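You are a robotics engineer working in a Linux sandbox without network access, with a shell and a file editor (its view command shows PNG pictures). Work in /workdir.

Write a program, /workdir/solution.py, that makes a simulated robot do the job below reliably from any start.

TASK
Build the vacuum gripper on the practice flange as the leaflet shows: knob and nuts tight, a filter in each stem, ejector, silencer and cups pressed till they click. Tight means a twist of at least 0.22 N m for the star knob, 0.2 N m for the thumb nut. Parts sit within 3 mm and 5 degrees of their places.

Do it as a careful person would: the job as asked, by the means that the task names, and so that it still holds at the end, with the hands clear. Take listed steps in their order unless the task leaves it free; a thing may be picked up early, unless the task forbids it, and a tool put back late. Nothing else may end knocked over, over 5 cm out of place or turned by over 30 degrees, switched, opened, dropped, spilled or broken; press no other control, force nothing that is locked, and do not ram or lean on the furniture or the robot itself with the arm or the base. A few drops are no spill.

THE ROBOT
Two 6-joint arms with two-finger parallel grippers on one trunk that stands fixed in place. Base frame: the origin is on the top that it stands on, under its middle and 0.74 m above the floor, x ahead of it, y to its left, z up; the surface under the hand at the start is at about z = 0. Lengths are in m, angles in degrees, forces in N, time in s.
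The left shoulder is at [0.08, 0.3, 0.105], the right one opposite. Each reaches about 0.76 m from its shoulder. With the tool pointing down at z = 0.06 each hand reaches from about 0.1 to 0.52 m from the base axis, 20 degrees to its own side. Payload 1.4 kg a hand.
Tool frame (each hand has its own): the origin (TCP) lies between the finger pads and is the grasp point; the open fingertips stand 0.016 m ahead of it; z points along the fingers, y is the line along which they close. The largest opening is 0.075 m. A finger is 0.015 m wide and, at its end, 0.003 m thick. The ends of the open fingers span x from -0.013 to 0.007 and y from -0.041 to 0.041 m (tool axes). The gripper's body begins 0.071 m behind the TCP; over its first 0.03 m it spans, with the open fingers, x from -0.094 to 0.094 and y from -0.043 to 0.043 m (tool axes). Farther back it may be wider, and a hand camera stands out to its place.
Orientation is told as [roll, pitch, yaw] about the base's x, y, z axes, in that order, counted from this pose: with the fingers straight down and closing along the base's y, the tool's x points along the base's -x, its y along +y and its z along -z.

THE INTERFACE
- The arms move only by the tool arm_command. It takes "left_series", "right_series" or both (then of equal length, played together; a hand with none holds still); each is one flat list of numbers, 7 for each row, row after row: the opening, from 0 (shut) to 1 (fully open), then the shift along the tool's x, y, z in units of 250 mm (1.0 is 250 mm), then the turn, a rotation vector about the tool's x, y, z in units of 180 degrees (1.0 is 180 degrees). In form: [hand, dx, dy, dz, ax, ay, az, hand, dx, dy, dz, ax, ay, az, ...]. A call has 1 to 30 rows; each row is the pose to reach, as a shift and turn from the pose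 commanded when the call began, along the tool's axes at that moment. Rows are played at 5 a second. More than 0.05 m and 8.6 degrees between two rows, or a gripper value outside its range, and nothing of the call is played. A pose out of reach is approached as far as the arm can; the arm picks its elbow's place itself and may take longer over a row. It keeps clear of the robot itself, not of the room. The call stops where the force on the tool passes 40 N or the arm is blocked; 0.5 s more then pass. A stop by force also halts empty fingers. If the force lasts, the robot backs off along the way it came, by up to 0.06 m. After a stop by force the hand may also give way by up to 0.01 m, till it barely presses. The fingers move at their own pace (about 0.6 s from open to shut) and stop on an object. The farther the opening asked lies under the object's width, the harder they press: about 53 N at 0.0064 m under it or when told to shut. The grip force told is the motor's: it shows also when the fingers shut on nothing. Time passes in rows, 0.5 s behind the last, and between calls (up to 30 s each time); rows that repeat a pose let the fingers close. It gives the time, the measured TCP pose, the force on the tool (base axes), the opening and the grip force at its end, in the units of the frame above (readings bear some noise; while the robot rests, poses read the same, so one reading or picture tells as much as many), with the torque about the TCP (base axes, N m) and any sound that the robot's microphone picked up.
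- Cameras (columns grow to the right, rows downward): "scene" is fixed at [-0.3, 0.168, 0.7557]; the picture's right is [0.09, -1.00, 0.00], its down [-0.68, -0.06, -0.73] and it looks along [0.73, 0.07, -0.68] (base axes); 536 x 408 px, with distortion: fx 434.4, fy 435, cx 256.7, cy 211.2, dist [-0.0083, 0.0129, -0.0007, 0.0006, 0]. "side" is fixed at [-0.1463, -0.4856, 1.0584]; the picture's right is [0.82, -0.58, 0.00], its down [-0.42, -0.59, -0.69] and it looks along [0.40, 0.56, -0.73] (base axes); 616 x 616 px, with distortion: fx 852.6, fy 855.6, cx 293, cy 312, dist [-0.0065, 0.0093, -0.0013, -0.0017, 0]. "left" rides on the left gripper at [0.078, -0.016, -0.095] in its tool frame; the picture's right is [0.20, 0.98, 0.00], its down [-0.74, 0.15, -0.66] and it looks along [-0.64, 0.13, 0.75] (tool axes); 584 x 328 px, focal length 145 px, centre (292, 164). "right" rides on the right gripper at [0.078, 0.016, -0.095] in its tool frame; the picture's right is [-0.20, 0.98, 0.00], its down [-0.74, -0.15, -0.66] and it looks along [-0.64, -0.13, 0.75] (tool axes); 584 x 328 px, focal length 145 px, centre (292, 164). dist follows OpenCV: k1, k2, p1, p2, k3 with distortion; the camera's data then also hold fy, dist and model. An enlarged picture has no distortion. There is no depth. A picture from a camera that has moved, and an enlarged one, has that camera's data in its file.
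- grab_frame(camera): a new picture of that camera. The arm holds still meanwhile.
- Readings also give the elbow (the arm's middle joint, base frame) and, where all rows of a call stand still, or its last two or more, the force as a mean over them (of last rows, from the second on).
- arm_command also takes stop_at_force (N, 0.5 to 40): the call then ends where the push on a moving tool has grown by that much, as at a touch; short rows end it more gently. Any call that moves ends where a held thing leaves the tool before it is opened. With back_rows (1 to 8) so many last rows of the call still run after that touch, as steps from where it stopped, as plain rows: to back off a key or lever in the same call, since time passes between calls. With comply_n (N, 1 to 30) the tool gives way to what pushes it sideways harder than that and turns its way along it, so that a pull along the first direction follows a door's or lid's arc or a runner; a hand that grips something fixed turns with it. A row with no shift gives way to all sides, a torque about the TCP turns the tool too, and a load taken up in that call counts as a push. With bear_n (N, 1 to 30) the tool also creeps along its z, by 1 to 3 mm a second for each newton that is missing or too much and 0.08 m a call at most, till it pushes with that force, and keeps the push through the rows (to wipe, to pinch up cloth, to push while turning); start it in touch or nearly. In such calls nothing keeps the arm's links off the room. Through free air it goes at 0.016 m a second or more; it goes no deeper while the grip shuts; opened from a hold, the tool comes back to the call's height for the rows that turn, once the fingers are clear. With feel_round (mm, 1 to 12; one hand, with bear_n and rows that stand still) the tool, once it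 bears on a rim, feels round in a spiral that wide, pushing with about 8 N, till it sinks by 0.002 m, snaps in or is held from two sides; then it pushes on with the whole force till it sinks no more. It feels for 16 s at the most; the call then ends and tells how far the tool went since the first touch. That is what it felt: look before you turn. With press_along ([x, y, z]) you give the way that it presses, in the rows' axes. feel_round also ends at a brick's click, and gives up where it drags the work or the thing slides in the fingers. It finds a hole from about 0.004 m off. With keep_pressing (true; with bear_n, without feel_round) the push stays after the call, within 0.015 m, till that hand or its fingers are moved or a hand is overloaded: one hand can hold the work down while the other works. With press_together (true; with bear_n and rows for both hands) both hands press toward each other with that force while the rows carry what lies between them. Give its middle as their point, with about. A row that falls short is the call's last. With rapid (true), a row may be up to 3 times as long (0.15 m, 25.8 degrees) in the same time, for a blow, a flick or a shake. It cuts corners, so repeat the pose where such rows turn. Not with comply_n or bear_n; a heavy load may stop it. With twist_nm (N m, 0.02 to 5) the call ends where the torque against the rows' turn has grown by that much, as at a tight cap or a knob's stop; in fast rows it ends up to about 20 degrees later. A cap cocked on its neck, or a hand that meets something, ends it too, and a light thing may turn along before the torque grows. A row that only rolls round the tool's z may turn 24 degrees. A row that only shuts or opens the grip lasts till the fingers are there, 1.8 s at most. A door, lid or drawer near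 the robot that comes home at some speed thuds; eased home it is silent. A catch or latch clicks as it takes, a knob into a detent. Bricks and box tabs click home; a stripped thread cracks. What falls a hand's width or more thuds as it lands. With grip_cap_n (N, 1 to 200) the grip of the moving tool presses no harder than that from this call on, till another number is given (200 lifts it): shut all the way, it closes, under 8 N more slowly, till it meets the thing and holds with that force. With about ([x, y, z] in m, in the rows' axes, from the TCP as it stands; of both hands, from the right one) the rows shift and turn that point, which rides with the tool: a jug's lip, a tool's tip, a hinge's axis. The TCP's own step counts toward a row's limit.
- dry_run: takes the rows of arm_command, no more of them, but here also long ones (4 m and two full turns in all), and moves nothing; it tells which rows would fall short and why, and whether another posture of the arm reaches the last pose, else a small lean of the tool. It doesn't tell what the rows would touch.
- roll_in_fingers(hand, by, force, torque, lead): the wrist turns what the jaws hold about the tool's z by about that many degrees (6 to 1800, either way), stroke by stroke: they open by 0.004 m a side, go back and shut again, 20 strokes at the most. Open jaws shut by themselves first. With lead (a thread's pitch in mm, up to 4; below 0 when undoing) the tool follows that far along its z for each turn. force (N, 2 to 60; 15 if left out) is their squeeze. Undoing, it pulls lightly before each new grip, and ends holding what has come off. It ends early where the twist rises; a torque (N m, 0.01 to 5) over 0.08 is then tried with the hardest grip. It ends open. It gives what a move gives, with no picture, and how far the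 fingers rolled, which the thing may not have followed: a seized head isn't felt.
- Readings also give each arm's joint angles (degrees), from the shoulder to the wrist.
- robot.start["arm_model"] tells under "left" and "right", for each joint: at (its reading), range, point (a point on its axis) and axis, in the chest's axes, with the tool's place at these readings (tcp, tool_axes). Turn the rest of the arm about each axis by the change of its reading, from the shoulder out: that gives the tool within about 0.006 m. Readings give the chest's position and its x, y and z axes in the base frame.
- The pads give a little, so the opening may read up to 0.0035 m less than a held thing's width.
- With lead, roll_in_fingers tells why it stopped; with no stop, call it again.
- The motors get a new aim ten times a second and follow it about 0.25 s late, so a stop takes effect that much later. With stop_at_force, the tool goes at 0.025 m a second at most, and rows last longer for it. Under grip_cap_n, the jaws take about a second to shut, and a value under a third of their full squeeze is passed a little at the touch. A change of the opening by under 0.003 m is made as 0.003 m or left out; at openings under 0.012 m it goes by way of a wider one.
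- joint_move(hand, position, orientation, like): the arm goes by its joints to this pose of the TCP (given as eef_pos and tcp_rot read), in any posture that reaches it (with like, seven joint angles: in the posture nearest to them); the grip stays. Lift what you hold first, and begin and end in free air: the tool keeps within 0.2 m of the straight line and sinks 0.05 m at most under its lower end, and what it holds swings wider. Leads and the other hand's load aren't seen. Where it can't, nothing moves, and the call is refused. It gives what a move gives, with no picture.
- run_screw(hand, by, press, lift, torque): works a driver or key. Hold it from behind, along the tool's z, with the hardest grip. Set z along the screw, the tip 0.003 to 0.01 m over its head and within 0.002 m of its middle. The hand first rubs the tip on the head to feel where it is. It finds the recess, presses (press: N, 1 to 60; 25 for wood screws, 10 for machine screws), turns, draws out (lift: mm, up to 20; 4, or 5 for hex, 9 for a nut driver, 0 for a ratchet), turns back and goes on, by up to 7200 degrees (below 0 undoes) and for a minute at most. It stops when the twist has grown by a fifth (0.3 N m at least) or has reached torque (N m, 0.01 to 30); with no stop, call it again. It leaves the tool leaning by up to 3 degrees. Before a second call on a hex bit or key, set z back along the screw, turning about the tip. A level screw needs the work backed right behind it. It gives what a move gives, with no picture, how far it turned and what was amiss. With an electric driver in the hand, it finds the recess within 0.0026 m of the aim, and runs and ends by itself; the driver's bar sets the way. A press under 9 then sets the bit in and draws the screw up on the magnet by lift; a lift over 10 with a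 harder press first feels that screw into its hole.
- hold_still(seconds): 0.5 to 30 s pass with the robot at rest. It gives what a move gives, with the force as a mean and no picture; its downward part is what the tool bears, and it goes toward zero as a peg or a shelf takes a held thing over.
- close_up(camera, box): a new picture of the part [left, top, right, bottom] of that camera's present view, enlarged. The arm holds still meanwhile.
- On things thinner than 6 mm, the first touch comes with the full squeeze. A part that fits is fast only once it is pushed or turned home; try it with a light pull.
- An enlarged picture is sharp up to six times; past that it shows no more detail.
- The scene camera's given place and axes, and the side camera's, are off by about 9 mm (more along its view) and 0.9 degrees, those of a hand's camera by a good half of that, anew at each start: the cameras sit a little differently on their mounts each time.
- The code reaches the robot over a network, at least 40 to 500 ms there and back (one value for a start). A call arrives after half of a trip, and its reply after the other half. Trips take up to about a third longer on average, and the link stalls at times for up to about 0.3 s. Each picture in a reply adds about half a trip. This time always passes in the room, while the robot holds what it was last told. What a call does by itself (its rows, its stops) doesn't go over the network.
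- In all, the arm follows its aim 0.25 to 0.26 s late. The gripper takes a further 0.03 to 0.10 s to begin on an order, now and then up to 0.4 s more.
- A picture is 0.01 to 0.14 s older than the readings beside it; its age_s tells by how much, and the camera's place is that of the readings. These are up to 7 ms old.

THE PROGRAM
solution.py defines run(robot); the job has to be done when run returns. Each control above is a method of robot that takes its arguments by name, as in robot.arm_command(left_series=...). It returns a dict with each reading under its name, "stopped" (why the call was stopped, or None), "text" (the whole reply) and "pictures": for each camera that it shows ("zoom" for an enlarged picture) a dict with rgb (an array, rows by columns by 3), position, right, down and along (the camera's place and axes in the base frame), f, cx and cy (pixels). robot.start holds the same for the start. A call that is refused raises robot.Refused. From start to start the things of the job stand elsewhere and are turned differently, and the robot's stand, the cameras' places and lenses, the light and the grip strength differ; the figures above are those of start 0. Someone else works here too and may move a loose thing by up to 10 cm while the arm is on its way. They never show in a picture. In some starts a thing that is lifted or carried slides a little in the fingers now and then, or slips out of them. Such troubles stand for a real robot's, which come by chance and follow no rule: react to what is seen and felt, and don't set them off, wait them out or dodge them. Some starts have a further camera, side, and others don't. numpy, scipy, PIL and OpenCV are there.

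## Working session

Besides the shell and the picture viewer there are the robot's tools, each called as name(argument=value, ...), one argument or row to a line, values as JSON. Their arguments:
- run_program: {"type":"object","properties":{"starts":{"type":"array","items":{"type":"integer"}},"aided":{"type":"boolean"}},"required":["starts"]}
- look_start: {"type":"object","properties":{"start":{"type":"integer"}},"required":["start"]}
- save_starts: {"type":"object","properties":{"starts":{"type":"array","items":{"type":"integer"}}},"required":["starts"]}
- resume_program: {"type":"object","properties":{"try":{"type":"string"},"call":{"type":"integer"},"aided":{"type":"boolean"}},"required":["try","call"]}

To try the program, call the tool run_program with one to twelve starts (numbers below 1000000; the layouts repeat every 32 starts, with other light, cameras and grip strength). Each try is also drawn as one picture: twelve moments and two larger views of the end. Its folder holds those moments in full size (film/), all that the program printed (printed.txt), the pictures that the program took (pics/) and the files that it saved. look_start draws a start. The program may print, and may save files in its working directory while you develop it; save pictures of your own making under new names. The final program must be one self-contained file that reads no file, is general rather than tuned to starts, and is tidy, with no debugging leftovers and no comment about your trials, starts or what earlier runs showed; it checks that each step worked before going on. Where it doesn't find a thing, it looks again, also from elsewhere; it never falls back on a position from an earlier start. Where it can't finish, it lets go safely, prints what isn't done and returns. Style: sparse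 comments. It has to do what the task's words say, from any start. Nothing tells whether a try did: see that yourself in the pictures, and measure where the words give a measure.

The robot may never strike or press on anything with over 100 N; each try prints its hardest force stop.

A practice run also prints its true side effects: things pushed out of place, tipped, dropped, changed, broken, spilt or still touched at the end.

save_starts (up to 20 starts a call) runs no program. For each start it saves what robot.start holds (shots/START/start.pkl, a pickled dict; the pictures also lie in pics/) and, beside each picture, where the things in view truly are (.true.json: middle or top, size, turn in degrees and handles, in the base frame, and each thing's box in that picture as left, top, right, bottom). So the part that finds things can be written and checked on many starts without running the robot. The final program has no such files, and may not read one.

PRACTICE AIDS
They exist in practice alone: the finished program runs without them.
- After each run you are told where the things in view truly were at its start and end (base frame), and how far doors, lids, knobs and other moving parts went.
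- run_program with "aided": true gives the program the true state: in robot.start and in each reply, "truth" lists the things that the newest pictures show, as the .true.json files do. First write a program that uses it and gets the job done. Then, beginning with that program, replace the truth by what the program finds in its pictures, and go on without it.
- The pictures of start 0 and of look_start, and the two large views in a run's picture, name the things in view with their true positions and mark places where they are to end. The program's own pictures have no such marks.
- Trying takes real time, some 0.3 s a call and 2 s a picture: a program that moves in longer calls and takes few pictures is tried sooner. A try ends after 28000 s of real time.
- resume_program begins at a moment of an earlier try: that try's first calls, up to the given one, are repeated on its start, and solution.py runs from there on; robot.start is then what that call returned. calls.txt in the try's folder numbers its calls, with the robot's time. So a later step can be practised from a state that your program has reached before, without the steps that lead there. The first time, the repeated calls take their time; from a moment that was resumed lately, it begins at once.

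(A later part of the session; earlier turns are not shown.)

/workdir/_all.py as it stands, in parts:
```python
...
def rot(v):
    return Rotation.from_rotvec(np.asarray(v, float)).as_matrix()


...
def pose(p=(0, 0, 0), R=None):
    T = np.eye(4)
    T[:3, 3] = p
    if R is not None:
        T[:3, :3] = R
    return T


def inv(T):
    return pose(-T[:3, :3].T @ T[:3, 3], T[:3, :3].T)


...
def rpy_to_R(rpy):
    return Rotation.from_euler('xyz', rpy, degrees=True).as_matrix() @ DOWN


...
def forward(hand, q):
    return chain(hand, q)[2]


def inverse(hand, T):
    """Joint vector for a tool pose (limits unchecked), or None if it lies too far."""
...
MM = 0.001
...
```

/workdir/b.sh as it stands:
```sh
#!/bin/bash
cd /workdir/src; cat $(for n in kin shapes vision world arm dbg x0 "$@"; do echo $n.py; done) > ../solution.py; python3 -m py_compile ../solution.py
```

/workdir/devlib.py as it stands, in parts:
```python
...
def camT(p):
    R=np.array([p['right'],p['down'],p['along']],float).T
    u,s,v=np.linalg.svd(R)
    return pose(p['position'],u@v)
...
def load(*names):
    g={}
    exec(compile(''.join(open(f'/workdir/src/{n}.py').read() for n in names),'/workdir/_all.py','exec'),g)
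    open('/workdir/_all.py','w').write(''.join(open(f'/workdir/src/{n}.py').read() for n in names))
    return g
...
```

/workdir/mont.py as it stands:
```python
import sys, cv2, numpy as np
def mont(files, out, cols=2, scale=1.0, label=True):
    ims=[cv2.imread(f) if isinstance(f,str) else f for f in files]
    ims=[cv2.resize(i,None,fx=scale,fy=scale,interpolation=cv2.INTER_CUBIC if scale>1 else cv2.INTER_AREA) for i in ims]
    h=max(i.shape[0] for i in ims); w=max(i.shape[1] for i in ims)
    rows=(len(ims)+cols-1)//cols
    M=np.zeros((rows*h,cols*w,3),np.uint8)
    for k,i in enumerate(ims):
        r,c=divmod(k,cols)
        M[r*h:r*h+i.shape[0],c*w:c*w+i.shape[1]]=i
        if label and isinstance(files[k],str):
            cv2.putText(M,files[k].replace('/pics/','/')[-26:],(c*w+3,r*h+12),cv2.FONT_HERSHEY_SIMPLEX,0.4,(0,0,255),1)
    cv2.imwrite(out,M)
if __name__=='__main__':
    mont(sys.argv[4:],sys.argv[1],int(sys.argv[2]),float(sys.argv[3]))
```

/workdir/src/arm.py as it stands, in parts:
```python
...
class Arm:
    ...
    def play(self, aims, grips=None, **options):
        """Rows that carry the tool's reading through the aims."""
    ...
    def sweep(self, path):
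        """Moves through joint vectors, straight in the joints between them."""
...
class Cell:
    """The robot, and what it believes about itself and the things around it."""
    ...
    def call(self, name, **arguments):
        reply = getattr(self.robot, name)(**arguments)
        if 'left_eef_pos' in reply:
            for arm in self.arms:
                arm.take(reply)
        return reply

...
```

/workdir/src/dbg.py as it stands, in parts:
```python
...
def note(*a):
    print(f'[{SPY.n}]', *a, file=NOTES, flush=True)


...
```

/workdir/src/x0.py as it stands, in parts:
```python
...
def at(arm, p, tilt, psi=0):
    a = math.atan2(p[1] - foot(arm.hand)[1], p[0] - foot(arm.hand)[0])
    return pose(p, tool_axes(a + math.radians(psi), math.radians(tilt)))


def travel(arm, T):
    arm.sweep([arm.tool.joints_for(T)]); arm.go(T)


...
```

View /workdir/v/a.png

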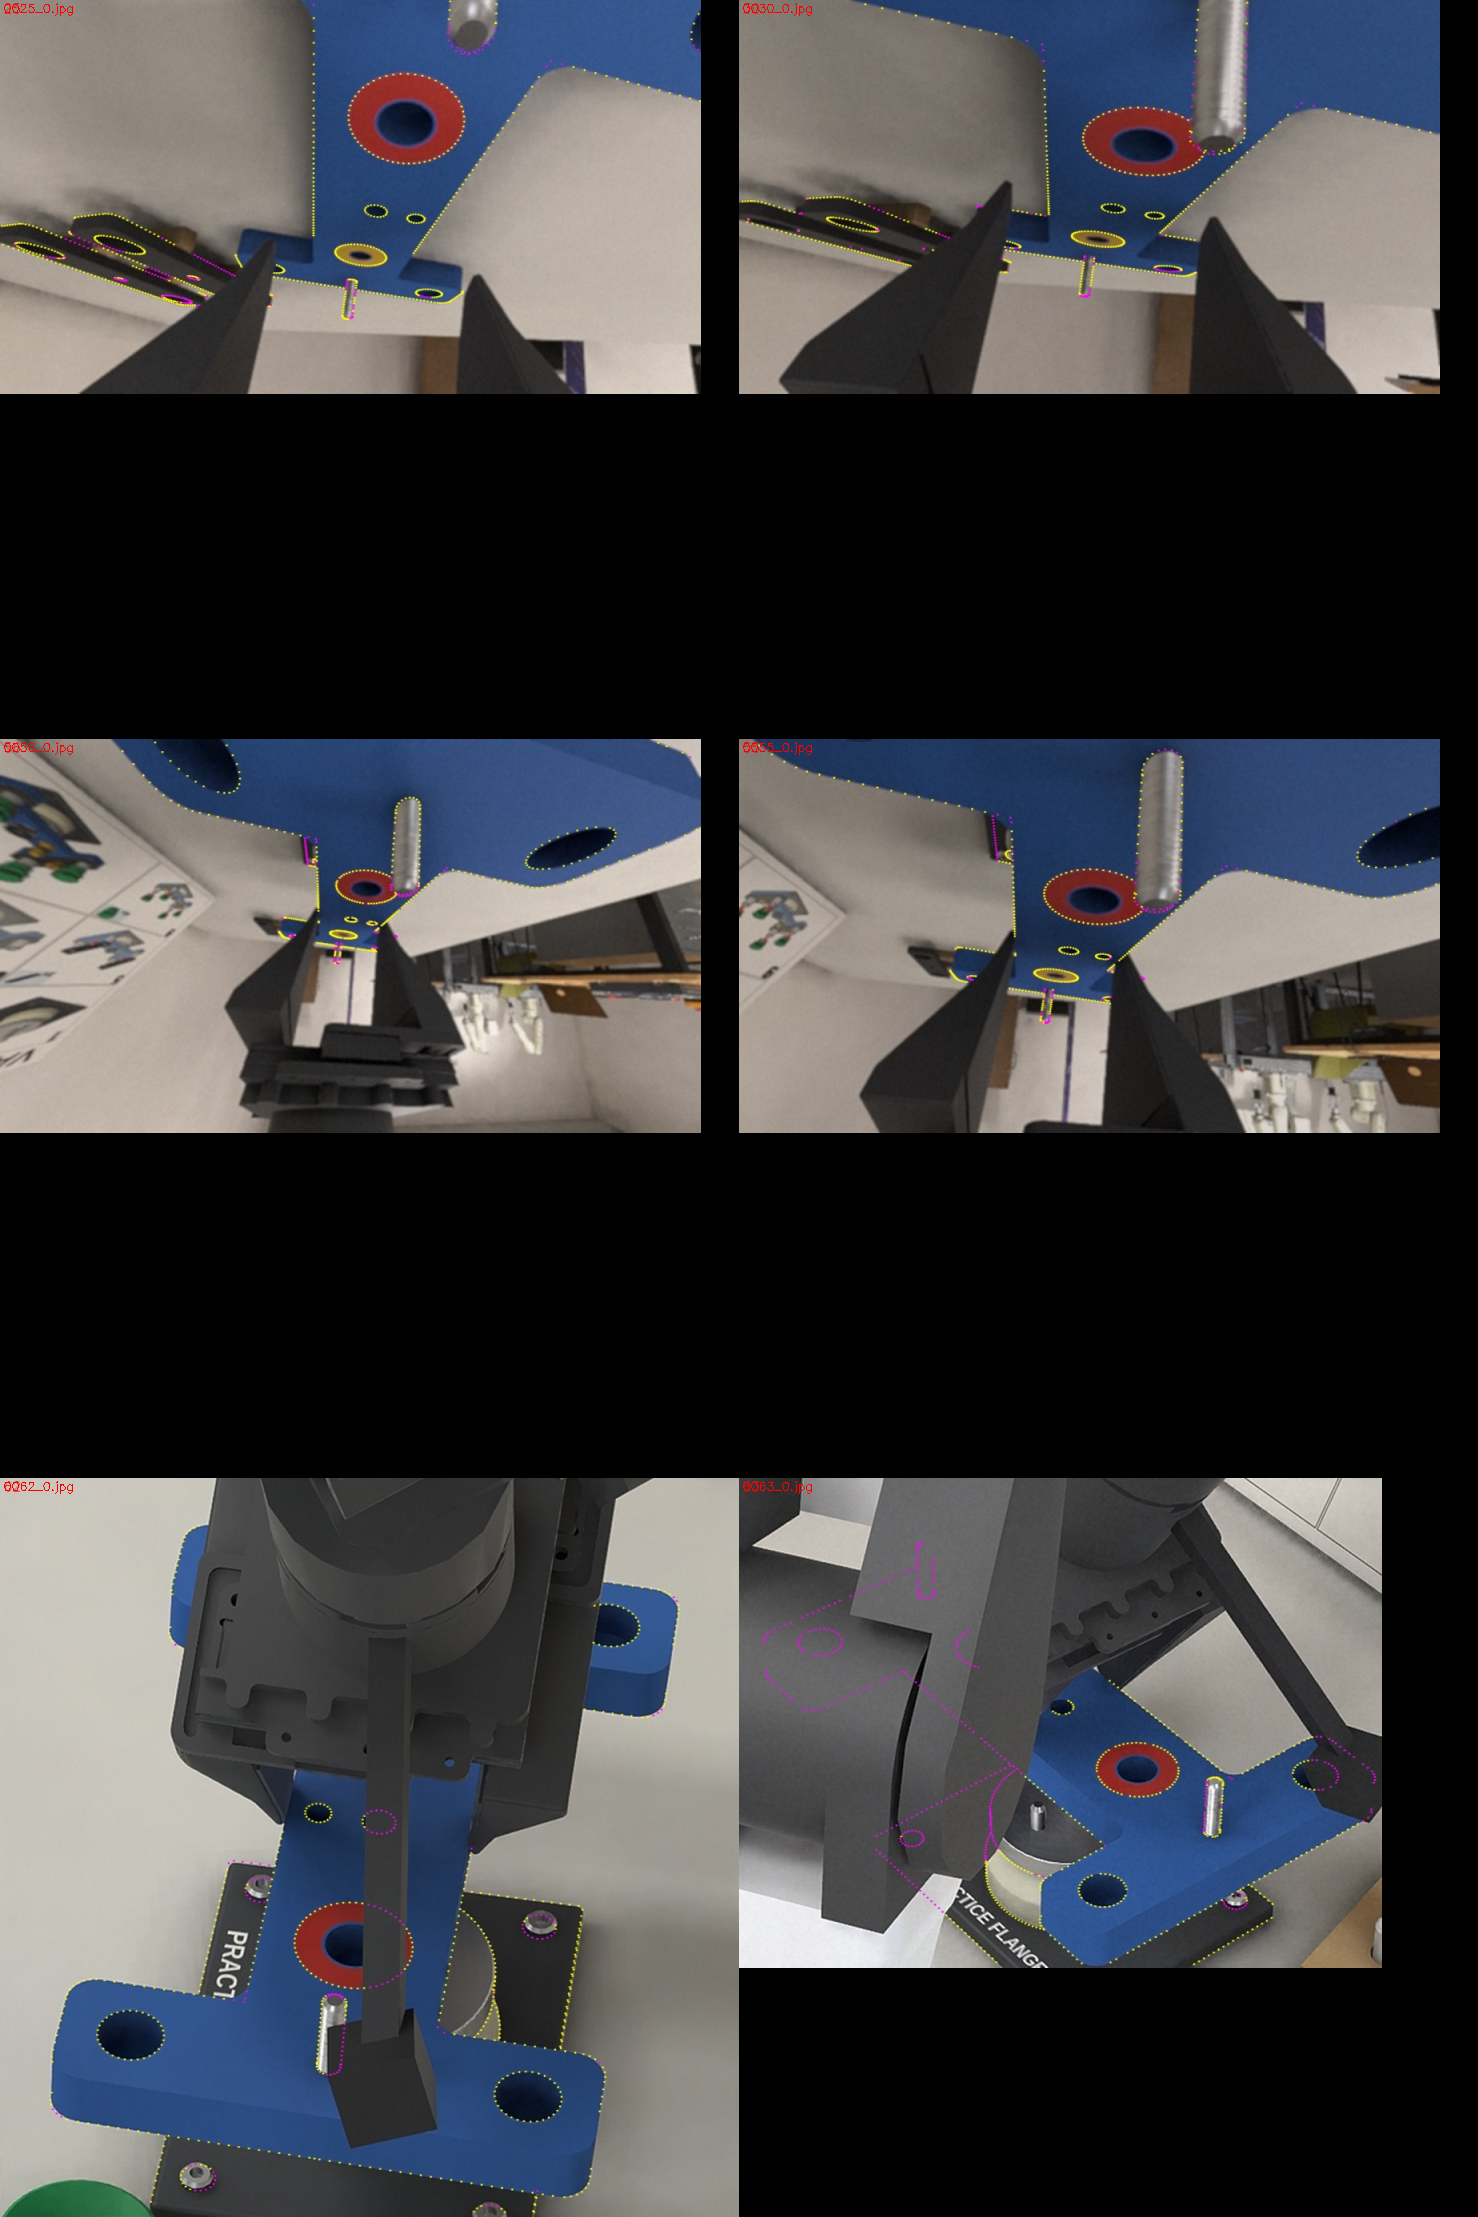

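```bash
cd /workdir; cat > src/e2.py <<'E'


def main(robot):
    cell = Cell(robot); L = cell.arms[0]
    def watch(tag, n=6):
        out = [L.tool.read[:3, 3] * 1e3 - p0]
        for _ in range(n):
            cell.call('hold_still', seconds=0.5); out.append(L.tool.read[:3, 3] * 1e3 - p0)
        note(tag, ' '.join(f'({a:.1f} {b:.1f} {c:.1f})' for a, b, c in out))
    for p, tilt in (((0.42, 0.4, 0.12), 15), ((0.6, 0.42, 0.11), 42)):
        p0 = np.array(p) * 1e3
        travel(L, at(L, p, tilt)); watch('arrive', 10)
        for d, n in (((0, 0, -30), 2), ((0, 0, 30), 10), ((0, 0, -3), 1), ((0, 0, -1), 1), ((0, 0, 1), 1), ((0, 0, 3), 1), ((2, 0, 0), 1), ((-2, 0, 0), 1), ((0, 2, 0), 1), ((0, -2, 0), 1), ((0, 30, 0), 2), ((0, -30, 0), 10)):
            s = L.tool.read; d = np.array(d) * MM
            L.play([pose(s[:3, 3] + d * k / n, s[:3, :3]) for k in range(1, n + 1)])
            p0 = p0 + d * 1e3
            watch(f'{d * 1e3} n{n}')
E
./b.sh e2
```

```text
(no output)
```

run_program(
  starts=[0],
)

```text
start 0: the program ran to its end; ended at 218 s after 193 calls; force stops 0; side effects: none; picture: runs/010_start0/film.png
truly, at the start (base frame, m): gripper frame middle [0.612, 0.511, 0.02], turned -167.0 degrees; cup stem middle [0.458, 0.109, 0.029], turned -120.0 degrees; filter middle [0.414, 0.134, 0.016], turned -120.0 degrees; cup stem middle [0.434, 0.067, 0.029], turned -120.0 degrees; filter middle [0.39, 0.092, 0.016], turned -120.0 degrees; cup stem middle [0.41, 0.026, 0.029], turned -120.0 degrees; filter middle [0.367, 0.05, 0.016], turned -120.0 degrees; cup stem middle [0.386, -0.016, 0.029], turned -120.0 degrees; filter middle [0.343, 0.009, 0.016], turned -120.0 degrees; keeper plate middle [0.754, 0.437, 0.016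], turned -47.0 degrees; keeper plate middle [0.803, 0.384, 0.016], turned -47.0 degrees; star knob middle [0.214, 0.264, 0.008], turned -124.0 degrees; suction cup middle [0.334, 0.231, 0.018], turned -146.0 degrees; suction cup middle [0.301, 0.128, 0.018], turned -155.0 degrees; suction cup middle [0.226, 0.064, 0.018], turned -155.0 degrees; suction cup middle [0.169, -0.046, 0.018], turned -143.0 degrees
truly, at the end (base frame, m): gripper frame middle [0.612, 0.511, 0.02], turned -167.0 degrees; cup stem middle [0.458, 0.109, 0.029], turned -120.0 degrees; filter middle [0.414, 0.134, 0.016], turned -120.0 degrees; cup stem middle [0.434, 0.067, 0.029], turned -120.0 degrees; filter middle [0.39, 0.092, 0.016], turned -120.0 degrees; cup stem middle [0.41, 0.026, 0.029], turned -120.0 degrees; filter middle [0.367, 0.05, 0.016], turned -120.0 degrees; cup stem middle [0.386, -0.016, 0.029], turned -120.0 degrees; filter middle [0.343, 0.009, 0.016], turned -120.0 degrees; keeper plate middle [0.754, 0.437, 0.016], turned -47.0 degrees; keeper plate middle [0.803, 0.384, 0.016], turned -47.0 degrees; star knob middle [0.214, 0.264, 0.008], turned -124.0 degrees; suction cup middle [0.334, 0.231, 0.018], turned -146.0 degrees; suction cup middle [0.301, 0.128, 0.018], turned -155.0 degrees; suction cup middle [0.226, 0.064, 0.018], turned -155.0 degrees; suction cup middle [0.169, -0.046, 0.018], turned -143.0 degrees
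calls 193 real 77
```

```bash
cd /workdir; d=$(ls -d runs/* | tail -1); cut -c1-260 $d/notes.txt; head -12 $d/texts.txt | cut -c1-250
```

```text
[12] arrive (0.3 0.2 0.3) (0.3 0.2 0.2) (0.3 0.2 0.2) (0.3 0.2 0.2) (0.3 0.2 0.3) (0.2 0.2 0.3) (0.2 0.3 0.3) (0.2 0.3 0.3) (0.2 0.3 0.3) (0.2 0.3 0.3) (0.2 0.3 0.3)
[19] [  0.   0. -30.] n2 (-0.7 1.2 1.3) (-0.8 1.1 1.2) (-0.8 1.1 1.2) (-0.8 1.2 1.1) (-0.9 1.2 1.1) (-0.9 1.2 1.1) (-0.9 1.2 1.1)
[26] [ 0.  0. 30.] n10 (-1.4 1.9 -1.7) (-1.3 1.8 -1.7) (-1.3 1.8 -1.6) (-1.3 1.8 -1.6) (-1.3 1.8 -1.5) (-1.2 1.9 -1.5) (-1.2 1.9 -1.4)
[33] [ 0.  0. -3.] n1 (-0.7 1.7 1.0) (-0.9 2.2 0.9) (-0.9 2.2 0.9) (-0.9 2.2 1.0) (-0.9 2.2 1.0) (-0.9 2.2 1.0) (-0.9 2.4 0.9)
[40] [ 0.  0. -1.] n1 (-0.7 1.6 1.6) (-0.6 2.1 1.4) (-0.6 2.1 1.4) (-0.7 2.1 1.4) (-0.7 2.1 1.4) (-0.7 2.1 1.4) (-0.7 2.1 1.4)
[47] [0. 0. 1.] n1 (-0.8 2.0 0.4) (-0.8 2.0 0.4) (-0.8 2.0 0.5) (-0.8 2.0 0.5) (-0.8 2.0 0.5) (-0.8 2.0 0.5) (-0.8 2.0 0.5)
[54] [0. 0. 3.] n1 (-1.8 2.0 -1.5) (-1.8 2.0 -1.6) (-1.7 2.0 -1.5) (-1.7 2.0 -1.5) (-1.7 2.0 -1.4) (-1.6 2.0 -1.4) (-1.6 2.0 -1.3)
[61] [2. 0. 0.] n1 (-0.7 1.4 2.6) (-0.7 1.6 2.6) (-0.7 1.6 2.6) (-0.7 1.6 2.6) (-0.7 1.6 2.6) (-0.7 1.6 2.6) (-0.7 1.6 2.6)
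[68] [-2.  0.  0.] n1 (0.4 2.9 2.3) (0.1 1.9 1.3) (0.1 1.9 1.3) (0.1 1.9 1.3) (0.1 1.9 1.3) (0.1 1.9 1.3) (0.0 1.9 1.2)
[75] [0. 2. 0.] n1 (-0.3 1.1 1.3) (-0.3 1.2 1.2) (-0.4 1.2 1.2) (-0.4 1.2 1.2) (-0.4 1.3 1.2) (-0.4 1.3 1.1) (-0.5 1.3 1.1)
[82] [ 0. -2.  0.] n1 (-0.7 1.1 -0.2) (-0.8 1.4 -0.2) (-0.8 1.4 -0.2) (-0.8 1.4 -0.1) (-0.8 1.4 -0.1) (-0.8 1.4 -0.1) (-0.8 1.4 -0.1)
[89] [ 0. 30.  0.] n2 (-1.8 1.3 1.9) (-1.7 1.2 1.8) (-1.6 1.3 1.8) (-1.6 1.3 1.9) (-1.6 1.3 1.9) (-1.6 1.3 1.9) (-1.6 1.4 1.9)
[96] [  0. -30.   0.] n10 (-0.8 3.2 0.5) (-0.7 2.7 0.4) (-0.6 2.5 0.3) (-0.6 2.5 0.3) (-0.6 2.5 0.4) (-0.6 2.5 0.4) (-0.6 2.4 0.4)
[109] arrive (-0.5 0.7 -1.1) (0.2 -0.3 -1.3) (0.3 -0.3 -1.3) (0.3 -0.3 -1.3) (0.3 -0.3 -1.3) (0.3 -0.3 -1.3) (0.4 -0.3 -1.3) (0.4 -0.3 -1.3) (0.4 -0.3 -1.2) (0.4 -0.3 -1.2) (0.5 -0.3 -1.2)
[116] [  0.   0. -30.] n2 (1.2 0.6 -0.6) (1.2 -0.2 -0.9) (1.2 -0.2 -1.0) (1.2 -0.2 -1.0) (1.2 -0.2 -1.1) (1.1 -0.2 -1.2) (1.1 -0.2 -1.3)
[123] [ 0.  0. 30.] n10 (1.6 0.2 -4.4) (2.0 -0.9 -4.4) (2.0 -0.9 -4.4) (2.0 -0.9 -4.4) (2.0 -0.9 -4.3) (2.0 -0.9 -4.3) (2.1 -0.9 -4.3)
[130] [ 0.  0. -3.] n1 (1.5 -1.0 -2.9) (1.5 -1.2 -3.1) (1.5 -1.2 -3.1) (1.5 -1.2 -3.1) (1.5 -1.2 -3.2) (1.5 -1.3 -3.2) (1.5 -1.3 -3.2)
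[137] [ 0.  0. -1.] n1 (1.1 -1.7 -5.1) (1.0 -1.6 -5.2) (1.0 -1.6 -5.3) (1.0 -1.6 -5.3) (1.0 -1.7 -5.3) (0.9 -1.7 -5.4) (0.9 -1.7 -5.4)
[144] [0. 0. 1.] n1 (0.8 -1.4 -5.4) (0.9 -1.4 -5.3) (0.9 -1.4 -5.3) (0.9 -1.4 -5.2) (1.0 -1.4 -5.2) (1.0 -1.4 -5.1) (1.0 -1.4 -5.1)
[151] [0. 0. 3.] n1 (1.7 -1.7 -4.7) (1.8 -1.7 -4.6) (1.8 -1.8 -4.6) (1.8 -1.8 -4.6) (1.8 -1.8 -4.6) (1.9 -1.8 -4.5) (1.9 -1.8 -4.5)
[158] [2. 0. 0.] n1 (1.8 -1.3 -2.2) (1.9 -1.5 -1.9) (1.9 -1.5 -1.9) (2.0 -1.5 -1.9) (2.0 -1.5 -1.9) (2.0 -1.5 -1.9) (2.0 -1.6 -1.8)
[165] [-2.  0.  0.] n1 (3.1 -1.2 -4.2) (2.5 -1.6 -5.3) (2.5 -1.6 -5.4) (2.5 -1.6 -5.4) (2.5 -1.7 -5.4) (2.5 -1.7 -5.4) (2.5 -1.7 -5.5)
[172] [0. 2. 0.] n1 (2.1 -2.4 -5.8) (2.1 -2.4 -5.7) (2.1 -2.4 -5.7) (2.1 -2.4 -5.7) (2.1 -2.3 -5.6) (2.1 -2.3 -5.6) (2.1 -2.3 -5.6)
[179] [ 0. -2.  0.] n1 (2.6 -2.0 -5.6) (2.5 -1.7 -5.5) (2.5 -1.7 -5.5) (2.5 -1.7 -5.5) (2.5 -1.8 -5.5) (2.5 -1.8 -5.5) (2.5 -1.8 -5.5)
[186] [ 0. 30.  0.] n2 (1.5 -3.9 -1.4) (1.7 -3.5 -1.4) (1.7 -3.5 -1.4) (1.7 -3.4 -1.4) (1.7 -3.4 -1.4) (1.7 -3.4 -1.3) (2.0 -3.1 -1.2)
[193] [  0. -30.   0.] n10 (1.6 -0.6 -8.2) (1.6 -0.6 -8.2) (1.6 -0.7 -8.2) (1.6 -0.7 -8.2) (1.6 -0.7 -8.2) (1.5 -0.8 -8.2) (1.5 -0.8 -8.2)
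1 1.5 arm_command {} None left joints allow a turn about the tool's z of: [120.0, -120.0]
2 2.3 arm_command {} None left joints allow a turn about the tool's z of: [120.0, -120.0]
3 3.4 hold_still {'seconds': 0.5} None 
4 4.5 hold_still {'seconds': 0.5} None 
5 5.7 hold_still {'seconds': 0.5} None 
6 6.8 hold_still {'seconds': 0.5} None 
7 7.9 hold_still {'seconds': 0.5} None 
8 9.0 hold_still {'seconds': 0.5} None 
9 10.2 hold_still {'seconds': 0.5} None 
10 11.3 hold_still {'seconds': 0.5} None 
11 12.4 hold_still {'seconds': 0.5} None 
12 13.5 hold_still {'seconds': 0.5} None 
```

```bash
cd /workdir; cat > t.py <<'E'
from devlib import *
import sys
st=pickle.load(open('shots/0/start.pkl','rb'))
def rd(r): return pose(r['left_eef_pos'],rpy_to_R(r['left_tcp_rot']))
np.set_printoptions(precision=2,suppress=True,formatter={'float':lambda v:f'{v:6.2f}'})
for run in ('010_start0','009_start0'):
    L=pickle.load(open(f'runs/{run}/log.pkl','rb'))
    C=rd(st); qc0=inverse('left',C)
    for n,name,arg,r in L:
        if name!='arm_command': continue
        s=np.array(arg['left_series']).reshape(-1,7)[-1]
        C=C@pose(s[1:4]*0.25,rot(s[4:]*np.pi))
        qc=inverse('left',C); q=inverse('left',rd(r))
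        if qc is None: print(n,'far'); continue
        print(n,'dqc',np.degrees(qc-qc0),'err',np.degrees(q-qc),'cart',(rd(r)[:3,3]-C[:3,3])*1e3,r['stopped'] and 'STOP' or '')
        qc0=qc
        if r['stopped']: C=rd(r)
        if run[:3]=='009' and n>50: break
E
python3 t.py
```

```text
1 dqc [ 15.92  -7.65   5.32 -13.87   0.31  -0.39] err [ -0.35   0.59  -0.38   0.39   0.13   0.12] cart [  0.60  -1.90  -2.00] 
2 dqc [  0.35  -0.59   0.38  -0.39  -0.14  -0.12] err [ -0.29   0.58  -0.42   0.34   0.04   0.14] cart [  0.93  -1.70  -1.70] 
13 dqc [ -0.00   0.23   6.52  -6.75   0.00   0.00] err [ -0.10   0.37  -0.37   0.50   0.02   0.05] cart [ -0.32  -0.77  -0.70] 
20 dqc [  0.00  -0.24  -6.50   6.74  -0.00  -0.00] err [  0.03   0.40   0.26  -0.06   0.03   0.11] cart [ -0.72   0.02  -3.70] 
27 dqc [ -0.00  -0.01   0.70  -0.69   0.00   0.00] err [ -0.03   0.36  -0.29   0.32   0.05   0.17] cart [ -0.05  -0.19  -1.00] 
34 dqc [  0.00  -0.00   0.23  -0.23  -0.00  -0.00] err [ -0.04   0.36  -0.41   0.46   0.05   0.19] cart [ -0.05  -0.29  -0.40] 
41 dqc [ -0.00   0.00  -0.23   0.23   0.00   0.00] err [  0.02   0.36  -0.14   0.18   0.04   0.12] cart [ -0.15   0.11  -1.60] 
48 dqc [  0.00   0.01  -0.70   0.69  -0.00  -0.00] err [  0.06   0.32   0.32  -0.04   0.03   0.08] cart [ -1.13   0.12  -3.50] 
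55 dqc [ -0.08   0.44  -0.59   0.14   0.02   0.08] err [ -0.07  -0.13   0.05  -0.02   0.04   0.12] cart [ -0.03  -0.48   0.59] 
62 dqc [  0.08  -0.44   0.58  -0.14  -0.02  -0.08] err [  0.10   0.30  -0.46   0.16   0.04   0.14] cart [  1.07   1.02   0.28] 
69 dqc [  0.30   0.13  -0.17   0.04  -0.08  -0.29] err [ -0.13   0.12  -0.01  -0.02   0.08   0.27] cart [  0.37  -0.78  -0.72] 
76 dqc [ -0.30  -0.13   0.17  -0.04   0.08   0.29] err [ -0.12   0.22   0.18  -0.11   0.02   0.06] cart [ -0.03  -0.78  -2.21] 
83 dqc [  4.35   2.17  -2.90   0.79  -1.17  -4.19] err [ -0.10  -0.60   0.88  -0.59   0.22   0.15] cart [ -1.10  -0.58  -0.16] 
90 dqc [ -4.34  -2.20   2.89  -0.75   1.17   4.19] err [  0.28   0.37  -0.12   0.05  -0.28  -0.32] cart [  0.02   1.32  -1.75] 
97 dqc [ -3.45  17.62 -15.41 -28.90   0.42   0.14] err [  0.25  -0.53   0.07   0.55  -0.01   0.08] cart [ -2.79   1.75   3.23] 
98 dqc [ -0.15   0.89  -0.19  -0.50  -0.28  -0.09] err [  0.18  -0.84   0.51  -0.08   0.09   0.18] cart [ -1.99   1.46   4.62] 
99 dqc [  0.07   0.29  -0.41   0.62  -0.09  -0.10] err [  0.31  -0.83   0.69  -0.18  -0.16  -0.09] cart [ -2.48   2.15   3.52] 
110 dqc [ -0.00   0.50   6.03  -6.53   0.00   0.00] err [  0.22  -0.57   0.28  -0.21   0.00  -0.02] cart [ -0.57   2.11   4.02] 
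117 dqc [  0.00  -0.50  -6.03   6.53  -0.00  -0.00] err [  0.18  -0.30   0.60  -0.61  -0.03  -0.06] cart [ -0.38   1.65   0.22] 
124 dqc [ -0.00   0.01   0.66  -0.67   0.00   0.00] err [  0.06  -0.31   0.21  -0.12  -0.02  -0.05] cart [ -0.46   0.46   1.72] 
131 dqc [ -0.00   0.01   0.22  -0.22   0.00   0.00] err [ -0.01  -0.24   0.51  -0.28   0.03   0.01] cart [ -0.86  -0.24  -0.48] 
138 dqc [  0.00  -0.01  -0.21   0.22  -0.00  -0.00] err [  0.03  -0.30   0.67  -0.38   0.00  -0.02] cart [ -1.16   0.06  -0.78] 
145 dqc [  0.00  -0.02  -0.66   0.67  -0.00  -0.00] err [ -0.03  -0.28   0.58  -0.51   0.04   0.02] cart [ -0.26  -0.24  -0.08] 
152 dqc [ -0.05   0.52  -0.85   0.32   0.03   0.04] err [  0.02  -0.44   0.37  -0.34   0.01  -0.01] cart [ -0.16   0.16   2.43] 
159 dqc [  0.05  -0.52   0.84  -0.32  -0.03  -0.04] err [ -0.01   0.11  -0.16  -0.16   0.02   0.00] cart [  1.14   0.26   0.41] 
166 dqc [  0.23   0.11  -0.19   0.07  -0.16  -0.18] err [ -0.12  -0.02   0.31  -0.30   0.10   0.09] cart [  0.14  -0.94  -1.19] 
173 dqc [ -0.23  -0.12   0.19  -0.07   0.16   0.18] err [ -0.07   0.13   0.02  -0.16   0.00  -0.02] cart [  0.64  -0.54  -0.99] 
180 dqc [  3.47   1.99  -3.25   1.32  -2.30  -2.60] err [ -0.30  -0.81   0.86  -0.58   0.29   0.24] cart [ -0.41  -2.44   3.22] 
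187 dqc [ -3.47  -2.01   3.27  -1.31   2.30   2.59] err [  0.15   0.47  -0.16   0.18  -0.27  -0.34] cart [ -0.27   0.86  -3.70] 
1 dqc [ 32.40 -13.72  13.77  -1.24   0.31  -0.39] err [ -0.53   0.25   0.14   0.10   0.40  -0.37] cart [ -0.20  -1.50  -1.60] 
2 dqc [  0.54  -0.26  -0.13  -0.11  -0.40   0.37] err [ -0.61   0.22   0.26   0.11   0.60   0.19] cart [ -0.56  -2.00  -1.90] 
3 dqc [  0.00   0.00   0.00   0.00   0.00   0.00] err [ -0.61   0.22   0.26   0.11   0.60   0.19] cart [ -0.56  -2.00  -1.90] 
5 dqc [  0.00   0.00   0.00   0.00   0.00   0.00] err [ -0.58  -0.16   0.53  -0.38   0.41   0.16] cart [  0.34  -1.90  -1.50] 
7 dqc [  0.00   0.00   0.00   0.00   0.00   0.00] err [ -0.44  -0.10   0.35   0.04   0.21   0.12] cart [ -0.56  -2.30  -0.80] 
10 dqc [-32.02 -14.40   8.86 -14.33   0.32  -0.57] err [  0.06   0.51  -0.77   0.62   0.03   0.30] cart [  0.71   0.16   0.98] 
11 dqc [ -0.58  -0.46   0.94  -0.48   0.06  -0.11] err [  0.28   0.12  -0.35   0.38  -0.25   0.10] cart [ -0.19   0.64   0.89] 
14 dqc [ 21.50  56.26 -68.93  -5.46  -4.90  -7.09] err [ -0.38  -0.99   1.33  -2.04   0.26   0.48] cart [  4.94  -1.91   5.70] 
15 dqc [  0.64   1.27  -1.79   2.49  -0.36  -0.36] err [ -0.41  -0.36   0.27  -0.60   0.27   0.53] cart [  2.73  -2.93   3.00] 
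16 dqc [  0.02  -0.69   1.16  -1.48  -0.06  -0.02] err [ -0.38   1.13  -1.25   1.05   0.38   0.46] cart [  0.51  -3.19  -5.53] 
17 dqc [ -0.02  -1.48   1.50  -1.63  -0.11   0.07] err [ -0.33   1.72  -1.82   1.83   0.47   0.44] cart [ -0.93  -2.90  -9.43] 
18 dqc [ -0.06  -0.61   0.60  -0.80  -0.08   0.02] err [ -0.26   0.45  -0.47   0.47   0.19   0.16] cart [  0.40  -2.21  -2.53] 
21 dqc [  1.15  -1.07  15.34 -13.57   0.17  -0.57] err [  0.15   1.57  -0.08   0.02  -0.34  -0.21] cart [ -1.06   0.32 -15.22] 
22 dqc [ -0.41  -1.39   0.08   0.28   0.50   0.32] err [  0.21   0.25   0.19   0.19  -0.31  -0.19] cart [ -1.86   0.76  -4.13] 
23 dqc [ -0.05   1.31  -0.27  -0.17  -0.06  -0.01] err [  0.19  -0.38  -0.22   0.24  -0.08  -0.19] cart [ -0.61   1.73   4.82] 
24 dqc [  0.02   0.62   0.45  -0.06  -0.23  -0.01] err [  0.22  -0.60   1.27  -0.62   0.14  -0.23] cart [ -2.70   1.91  -0.94] 
26 dqc [ -0.20  -1.32   9.34  -8.27  -0.16   0.07] err [  0.16   0.53  -0.41   0.69   0.37  -0.23] cart [ -2.42   2.12  -3.99] 
27 dqc [  0.09  -0.86   1.10  -0.94  -0.25  -0.02] err [  0.09   0.43   0.02   0.35   0.54   0.01] cart [ -2.66   1.57  -5.22] 
28 dqc [  0.07   0.12  -0.53   0.41  -0.17  -0.25] err [  0.05   0.01   1.03  -0.49   0.32   0.10] cart [ -2.80   0.36  -5.76] 
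29 dqc [  0.04   0.45  -1.08   0.89   0.22  -0.09] err [  0.02  -0.26   0.33  -0.00   0.15   0.07] cart [ -1.19   0.12   0.45] 
31 dqc [  0.00   0.00   0.00   0.00   0.00   0.00] err [ -0.01  -0.39   0.73  -0.57   0.13   0.12] cart [ -0.49   0.02   0.35] 
33 dqc [ -0.03   6.67 -33.80  26.37   0.02   0.03] err [ -0.02   1.60  -1.82   2.25   0.17   0.11] cart [ -3.74  -1.30  -9.49] 
34 dqc [  0.03  -1.32   0.99  -1.78   0.01  -0.06] err [ -0.04   2.84   4.26   2.74   0.16   0.16] cart [-18.35  -7.75 -59.23] STOP
36 dqc [-36.82 -43.96  68.81  -6.05  35.02  62.10] err [ -0.47  -1.03   2.69  -2.46   2.16  -1.57] cart [ -2.35   4.23  -3.67] 
37 dqc [  0.42   1.02  -2.47   2.29  -2.21   1.33] err [ -0.66  -1.94   2.83  -4.44   2.72  -1.36] cart [  4.73   2.63   4.40] 
38 dqc [  0.11   0.83  -0.01   1.98  -0.56  -0.20] err [ -0.47  -1.56   1.25  -4.35   2.27  -1.20] cart [ 11.21   1.16   9.73] 
39 dqc [ -0.19  -0.39   1.51   0.03   0.46  -0.06] err [ -0.48  -1.13   2.83  -4.70   2.02  -1.07] cart [  6.24   1.51  -1.88] 
40 dqc [  0.12  -0.21  -1.81   0.37   0.28  -0.12] err [ -0.80  -1.03   3.29  -4.49   2.47  -0.46] cart [  3.94   0.88  -4.64] 
43 dqc [  0.34  -0.29   1.94  -2.38  -0.22  -0.54] err [ -1.03  -1.02   2.63  -4.16   2.64  -0.56] cart [  4.91  -0.42  -1.23] 
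44 dqc [  0.25   0.05   0.59  -0.36  -0.19   0.03] err [ -1.05  -1.15   3.12  -4.57   2.84  -0.65] cart [  4.38   0.23  -2.50] 
45 dqc [  0.05   0.19  -0.56   0.41  -0.22   0.07] err [ -0.94  -1.32   3.36  -4.67   2.82  -0.75] cart [  3.80   1.10  -2.66] 
46 dqc [ -0.12   0.15  -0.22   0.10   0.02   0.12] err [ -0.92  -1.51   3.18  -4.69   2.84  -0.82] cart [  4.58   1.14  -0.43] 
47 dqc [ -0.04   0.15   0.22   0.01  -0.02   0.07] err [ -0.84  -1.61   2.97  -4.61   2.82  -0.84] cart [  5.21   1.48   1.27] 
50 dqc [ -0.11   0.09   1.33  -1.17   0.02   0.09] err [ -0.61  -1.47   2.35  -3.99   2.78  -0.91] cart [  5.49   2.97   3.02] 
51 dqc [ -0.20  -0.07   0.54  -0.62   0.02   0.05] err [ -0.53  -1.26   2.03  -3.59   2.72  -0.79] cart [  5.39   3.29   3.00] 
```

```bash
cd /workdir; cat > solution.py <<'E'
def run(robot):
    r = robot.start
    print(r['left_eef_pos'], r['left_joint angles'], r['left_wrist_force'])
    for _ in range(4):
        r = robot.hold_still(seconds=0.5)
        print(r['left_eef_pos'], r['left_joint angles'], r['left_wrist_force'])
E
cat > t.py <<'E'
from devlib import *
L=pickle.load(open('runs/009_start0/log.pkl','rb'))
st=pickle.load(open('shots/0/start.pkl','rb'))
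def rd(r): return pose(r['left_eef_pos'],rpy_to_R(r['left_tcp_rot']))
M=inv(rd(st))@camT(st['pictures']['left'])
for n,name,arg,r in L[:60]:
    if 'clock' in r: last=rd(r)
    for c,p in r['pictures'].items():
        if arg['camera']=='left': print(n,((camT(p)@inv(M))[:3,3]-last[:3,3])*1e3,p['age_s'])
E
python3 t.py
```

```text
4 [-0.526   0.2893  0.0663] 0.041
6 [-0.2314  0.3042  0.1949] 0.034
12 [ 0.2514 -0.1885  0.5862] 0.047
13 [ 0.2445 -0.089   0.5742] 0.025
19 [ 1.0963 -2.0752 -0.4175] 0.048
20 [ 0.5777 -0.385  -0.4663] 0.04
25 [ 0.9203 -0.9835  1.6307] 0.043
30 [0.8689 0.5171 1.8996] 0.034
32 [0.1998 0.1178 0.8535] 0.034
35 [0.076  0.3472 0.7207] 0.032
41 [-0.517   0.5478  0.511 ] 0.051
42 [-0.5127  0.5459  0.5153] 0.036
48 [-0.4617  1.1669  0.0447] 0.022
49 [-0.5936  0.9149  0.0459] 0.05
55 [-0.2527  0.6169  0.4867] 0.045
56 [-0.2299  0.6002  0.5896] 0.05
```

resume_program(
  try="009_start0",
  call=21,
)

```text
start 0: the program ran to its end; ended at 23 s after 4 calls; force stops 0; side effects: none; picture: runs/011_start0/film.png
truly, at the start (base frame, m): gripper frame middle [0.612, 0.511, 0.02], turned -167.0 degrees; cup stem middle [0.458, 0.109, 0.029], turned -120.0 degrees; filter middle [0.414, 0.134, 0.016], turned -120.0 degrees; cup stem middle [0.434, 0.067, 0.029], turned -120.0 degrees; filter middle [0.39, 0.092, 0.016], turned -120.0 degrees; cup stem middle [0.41, 0.026, 0.029], turned -120.0 degrees; filter middle [0.367, 0.05, 0.016], turned -120.0 degrees; cup stem middle [0.386, -0.016, 0.029], turned -120.0 degrees; filter middle [0.343, 0.009, 0.016], turned -120.0 degrees; keeper plate middle [0.754, 0.437, 0.016], turned -47.0 degrees; keeper plate middle [0.803, 0.384, 0.016], turned -47.0 degrees; star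 knob middle [0.214, 0.264, 0.008], turned -124.0 degrees; suction cup middle [0.334, 0.231, 0.018], turned -146.0 degrees; suction cup middle [0.301, 0.128, 0.018], turned -155.0 degrees; suction cup middle [0.226, 0.064, 0.018], turned -155.0 degrees; suction cup middle [0.169, -0.046, 0.018], turned -143.0 degrees
truly, at the end (base frame, m): gripper frame middle [0.612, 0.511, 0.02], turned -167.0 degrees; cup stem middle [0.458, 0.109, 0.029], turned -120.0 degrees; filter middle [0.414, 0.134, 0.016], turned -120.0 degrees; cup stem middle [0.434, 0.067, 0.029], turned -120.0 degrees; filter middle [0.39, 0.092, 0.016], turned -120.0 degrees; cup stem middle [0.41, 0.026, 0.029], turned -120.0 degrees; filter middle [0.367, 0.05, 0.016], turned -120.0 degrees; cup stem middle [0.386, -0.016, 0.029], turned -120.0 degrees; filter middle [0.343, 0.009, 0.016], turned -120.0 degrees; keeper plate middle [0.754, 0.437, 0.016], turned -47.0 degrees; keeper plate middle [0.803, 0.384, 0.016], turned -47.0 degrees; star knob middle [0.214, 0.264, 0.008], turned -124.0 degrees; suction cup middle [0.334, 0.231, 0.018], turned -146.0 degrees; suction cup middle [0.301, 0.128, 0.018], turned -155.0 degrees; suction cup middle [0.226, 0.064, 0.018], turned -155.0 degrees; suction cup middle [0.169, -0.046, 0.018], turned -143.0 degrees
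[0.6086, 0.5255, 0.0582] [-23.3, 52.2, 0.0, 49.8, 40.3, 84.3, -8.4] [3.0, 1.0, 0.3]
[0.6105, 0.5258, 0.0685] [-23.3, 51.4, 0.0, 49.3, 40.4, 84.4, -8.4] [3.2, 1.6, 0.1]
[0.6104, 0.5258, 0.0684] [-23.3, 51.4, 0.0, 49.4, 40.4, 84.4, -8.4] [2.9, 1.3, 0.4]
[0.6103, 0.5258, 0.0684] [-23.3, 51.4, 0.0, 49.4, 40.4, 84.4, -8.4] [2.5, 0.1, 1.1]
[0.6103, 0.5258, 0.0683] [-23.3, 51.4, 0.0, 49.4, 40.4, 84.4, -8.4] [1.9, 0.7, 0.3]
```

resume_program(
  try="009_start0",
  call=33,
)

```text
start 0: the program ran to its end; ended at 34 s after 4 calls; force stops 0; side effects: vg frame is still touched; picture: runs/012_start0/film.png
truly, at the start (base frame, m): gripper frame middle [0.612, 0.511, 0.02], turned -167.0 degrees; cup stem middle [0.458, 0.109, 0.029], turned -120.0 degrees; filter middle [0.414, 0.134, 0.016], turned -120.0 degrees; cup stem middle [0.434, 0.067, 0.029], turned -120.0 degrees; filter middle [0.39, 0.092, 0.016], turned -120.0 degrees; cup stem middle [0.41, 0.026, 0.029], turned -120.0 degrees; filter middle [0.367, 0.05, 0.016], turned -120.0 degrees; cup stem middle [0.386, -0.016, 0.029], turned -120.0 degrees; filter middle [0.343, 0.009, 0.016], turned -120.0 degrees; keeper plate middle [0.754, 0.437, 0.016], turned -47.0 degrees; keeper plate middle [0.803, 0.384, 0.016], turned -47.0 degrees; star knob middle [0.214, 0.264, 0.008], turned -124.0 degrees; suction cup middle [0.334, 0.231, 0.018], turned -146.0 degrees; suction cup middle [0.301, 0.128, 0.018], turned -155.0 degrees; suction cup middle [0.226, 0.064, 0.018], turned -155.0 degrees; suction cup middle [0.169, -0.046, 0.018], turned -143.0 degrees
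truly, at the end (base frame, m): gripper frame middle [0.583, 0.5, 0.041], turned -167.0 degrees; cup stem middle [0.458, 0.109, 0.029], turned -120.0 degrees; filter middle [0.414, 0.134, 0.016], turned -120.0 degrees; cup stem middle [0.434, 0.067, 0.029], turned -120.0 degrees; filter middle [0.39, 0.092, 0.016], turned -120.0 degrees; cup stem middle [0.41, 0.026, 0.029], turned -120.0 degrees; filter middle [0.367, 0.05, 0.016], turned -120.0 degrees; cup stem middle [0.386, -0.016, 0.029], turned -120.0 degrees; filter middle [0.343, 0.009, 0.016], turned -120.0 degrees; keeper plate middle [0.754, 0.437, 0.016], turned -47.0 degrees; keeper plate middle [0.803, 0.384, 0.016], turned -47.0 degrees; star knob middle [0.214, 0.264, 0.008], turned -124.0 degrees; suction cup middle [0.334, 0.231, 0.018], turned -146.0 degrees; suction cup middle [0.301, 0.128, 0.018], turned -155.0 degrees; suction cup middle [0.226, 0.064, 0.018], turned -155.0 degrees; suction cup middle [0.169, -0.046, 0.018], turned -143.0 degrees
[0.607, 0.5186, 0.126] [-22.7, 58.0, 0.0, 23.0, 61.3, 84.7, -8.1] [-3.0, -1.5, -3.9]
[0.6086, 0.5188, 0.1372] [-22.6, 56.6, 0.0, 23.9, 60.2, 84.7, -8.1] [-2.4, -0.8, -4.0]
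[0.5933, 0.5129, 0.0862] [-22.7, 58.1, 0.0, 29.7, 60.8, 84.8, -8.1] [-13.5, -5.2, -8.0]
[0.5832, 0.5098, 0.0571] [-22.7, 59.5, 0.0, 32.3, 61.3, 84.9, -8.1] [3.4, 0.9, -1.7]
[0.5807, 0.5089, 0.0466] [-22.7, 61.0, 0.0, 31.4, 62.4, 84.9, -8.2] [3.2, 1.5, -1.0]
```

```bash
cd /workdir; cat > solution.py <<'E'
def run(robot):
    for k in range(14):
        p = robot.close_up(camera='left', box=[200, 100, 400, 212])['pictures']['zoom']
        print(p['position'][2], end=' ')
    for _ in range(3):
        r = robot.hold_still(seconds=0.5)
        print(r['clock'], r['left_eef_pos'], r['left_joint angles'], r['left_wrist_force'], r['left_wrist_torque'], r['left_gripper_width'], r['stopped'], r['text'].split('\n')[-2:])
E
```

```text
(no output)
```

resume_program(
  try="009_start0",
  call=33,
)

```text
start 0: the program ran to its end; ended at 36 s after 17 calls; force stops 0; side effects: vg frame is still touched; picture: runs/013_start0/film.png
truly, at the start (base frame, m): gripper frame middle [0.612, 0.511, 0.02], turned -167.0 degrees; cup stem middle [0.458, 0.109, 0.029], turned -120.0 degrees; filter middle [0.414, 0.134, 0.016], turned -120.0 degrees; cup stem middle [0.434, 0.067, 0.029], turned -120.0 degrees; filter middle [0.39, 0.092, 0.016], turned -120.0 degrees; cup stem middle [0.41, 0.026, 0.029], turned -120.0 degrees; filter middle [0.367, 0.05, 0.016], turned -120.0 degrees; cup stem middle [0.386, -0.016, 0.029], turned -120.0 degrees; filter middle [0.343, 0.009, 0.016], turned -120.0 degrees; keeper plate middle [0.754, 0.437, 0.016], turned -47.0 degrees; keeper plate middle [0.803, 0.384, 0.016], turned -47.0 degrees; star knob middle [0.214, 0.264, 0.008], turned -124.0 degrees; suction cup middle [0.334, 0.231, 0.018], turned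 -146.0 degrees; suction cup middle [0.301, 0.128, 0.018], turned -155.0 degrees; suction cup middle [0.226, 0.064, 0.018], turned -155.0 degrees; suction cup middle [0.169, -0.046, 0.018], turned -143.0 degrees
truly, at the end (base frame, m): gripper frame middle [0.578, 0.498, 0.026], turned -167.0 degrees; cup stem middle [0.458, 0.109, 0.029], turned -120.0 degrees; filter middle [0.414, 0.134, 0.016], turned -120.0 degrees; cup stem middle [0.434, 0.067, 0.029], turned -120.0 degrees; filter middle [0.39, 0.092, 0.016], turned -120.0 degrees; cup stem middle [0.41, 0.026, 0.029], turned -120.0 degrees; filter middle [0.367, 0.05, 0.016], turned -120.0 degrees; cup stem middle [0.386, -0.016, 0.029], turned -120.0 degrees; filter middle [0.343, 0.009, 0.016], turned -120.0 degrees; keeper plate middle [0.754, 0.437, 0.016], turned -47.0 degrees; keeper plate middle [0.803, 0.384, 0.016], turned -47.0 degrees; star knob middle [0.214, 0.264, 0.008], turned -124.0 degrees; suction cup middle [0.334, 0.231, 0.018], turned -146.0 degrees; suction cup middle [0.301, 0.128, 0.018], turned -155.0 degrees; suction cup middle [0.226, 0.064, 0.018], turned -155.0 degrees; suction cup middle [0.169, -0.046, 0.018], turned -143.0 degrees
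0.1553 0.1607 0.1619 0.1595 0.1593 0.1605 0.1547 0.1434 0.1391 0.1354 0.1313 0.1272 0.1233 0.1193 34.1 [0.5764, 0.5069, 0.0394] [-22.7, 61.1, 0.0, 32.6, 62.6, 84.9, -8.2] [3.6, 1.4, -1.1] [-0.04, 0.06, 0.0] 0.0479 None ['chest position: [-0.0002, -0.0001, 0.105]', 'chest axes: [[1.0, 0.0, 0.0], [0.0, 1.0, 0.0], [0.0, 0.0, 1.0]]']
35.2 [0.5832, 0.5097, 0.0492] [-22.7, 60.2, 0.0, 32.5, 61.0, 84.9, -8.2] [3.5, 1.2, 0.0] [0.13, -0.08, -0.01] 0.0479 None ['chest position: [-0.0002, -0.0001, 0.105]', 'chest axes: [[1.0, 0.0, 0.0], [0.0, 1.0, 0.0], [0.0, 0.0, 1.0]]']
36.3 [0.5832, 0.5097, 0.049] [-22.7, 60.2, 0.0, 32.6, 61.0, 84.9, -8.2] [2.5, 1.5, -0.9] [0.1, -0.05, 0.02] 0.0479 None ['chest position: [-0.0002, -0.0001, 0.105]', 'chest axes: [[1.0, 0.0, 0.0], [0.0, 1.0, 0.0], [0.0, 0.0, 1.0]]']
```

View /workdir/runs/012_start0/film.png

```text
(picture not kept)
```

```bash
cd /workdir; cat > src/e3.py <<'E'


def main(robot):
    cell = Cell(robot); L = cell.arms[0]
    rng = np.random.default_rng(0)
    pats = {'plain': [0, 0, 0], 'alt6': [1, -.85, .7, -.55, .4, -.25, 0, 0], 'slow': [1, 1, -.8, -.8, .6, .6, -.45, -.45, .3, .3, 0, 0], 'alt10': [1.2, -1.1, 1, -.9, .8, -.7, .6, -.5, .4, -.3, .15, 0, 0]}
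    for p, tilt in (((0.42, 0.38, 0.11), 15), ((0.53, 0.4, 0.11), 30)):
        travel(L, at(L, p, tilt))
        for name, signs in (('plain', [1, 1, 1, 1]), ('alt6', [1, 1, -1, 1]), ('slow', [1, 1, -1, 1]), ('alt10', [1, 1, -1, 1]), ('alt10', [.7, .7, -1.2, 1])):
            C = L.tool.read.copy(); C0 = C.copy(); E = []
            for k in range(7):
                goal = pose(C0[:3, 3] + rng.uniform(-3, 3, 3) * MM, C0[:3, :3]); q = inverse('left', goal)
                aims = [L.tool.read @ inv(C) @ forward('left', q + np.radians(a * np.r_[signs, 0.5, 0.5])) for a in pats[name]]
                L.play(aims); C = goal
                e1 = (L.tool.read[:3, 3] - goal[:3, 3]) * 1e3
                cell.call('hold_still', seconds=0.5)
                E.append(np.r_[e1, (L.tool.read[:3, 3] - goal[:3, 3]) * 1e3, np.degrees(inverse('left', L.tool.read) - q)])
            E = np.array(E); note(name, signs, 'mean', E.mean(0)[3:6], 'sd', E.std(0, ddof=1))
    for r in (0.60, 0.61, 0.615, 0.62):
        T = at(L, (0.06 + r * 0.96, 0.3 + r * 0.28, 0.13), 42); q = inverse('left', T)
        if q is None: break
        L.sweep([q]); out = [L.tool.read[2, 3] * 1e3]
        for _ in range(4):
            cell.call('hold_still', seconds=1.0); out.append(L.tool.read[2, 3] * 1e3)
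        note(r, np.degrees(q), np.degrees(L.tool.q), np.array(out), L.force)
E
./b.sh e3
```

```text
(no output)
```

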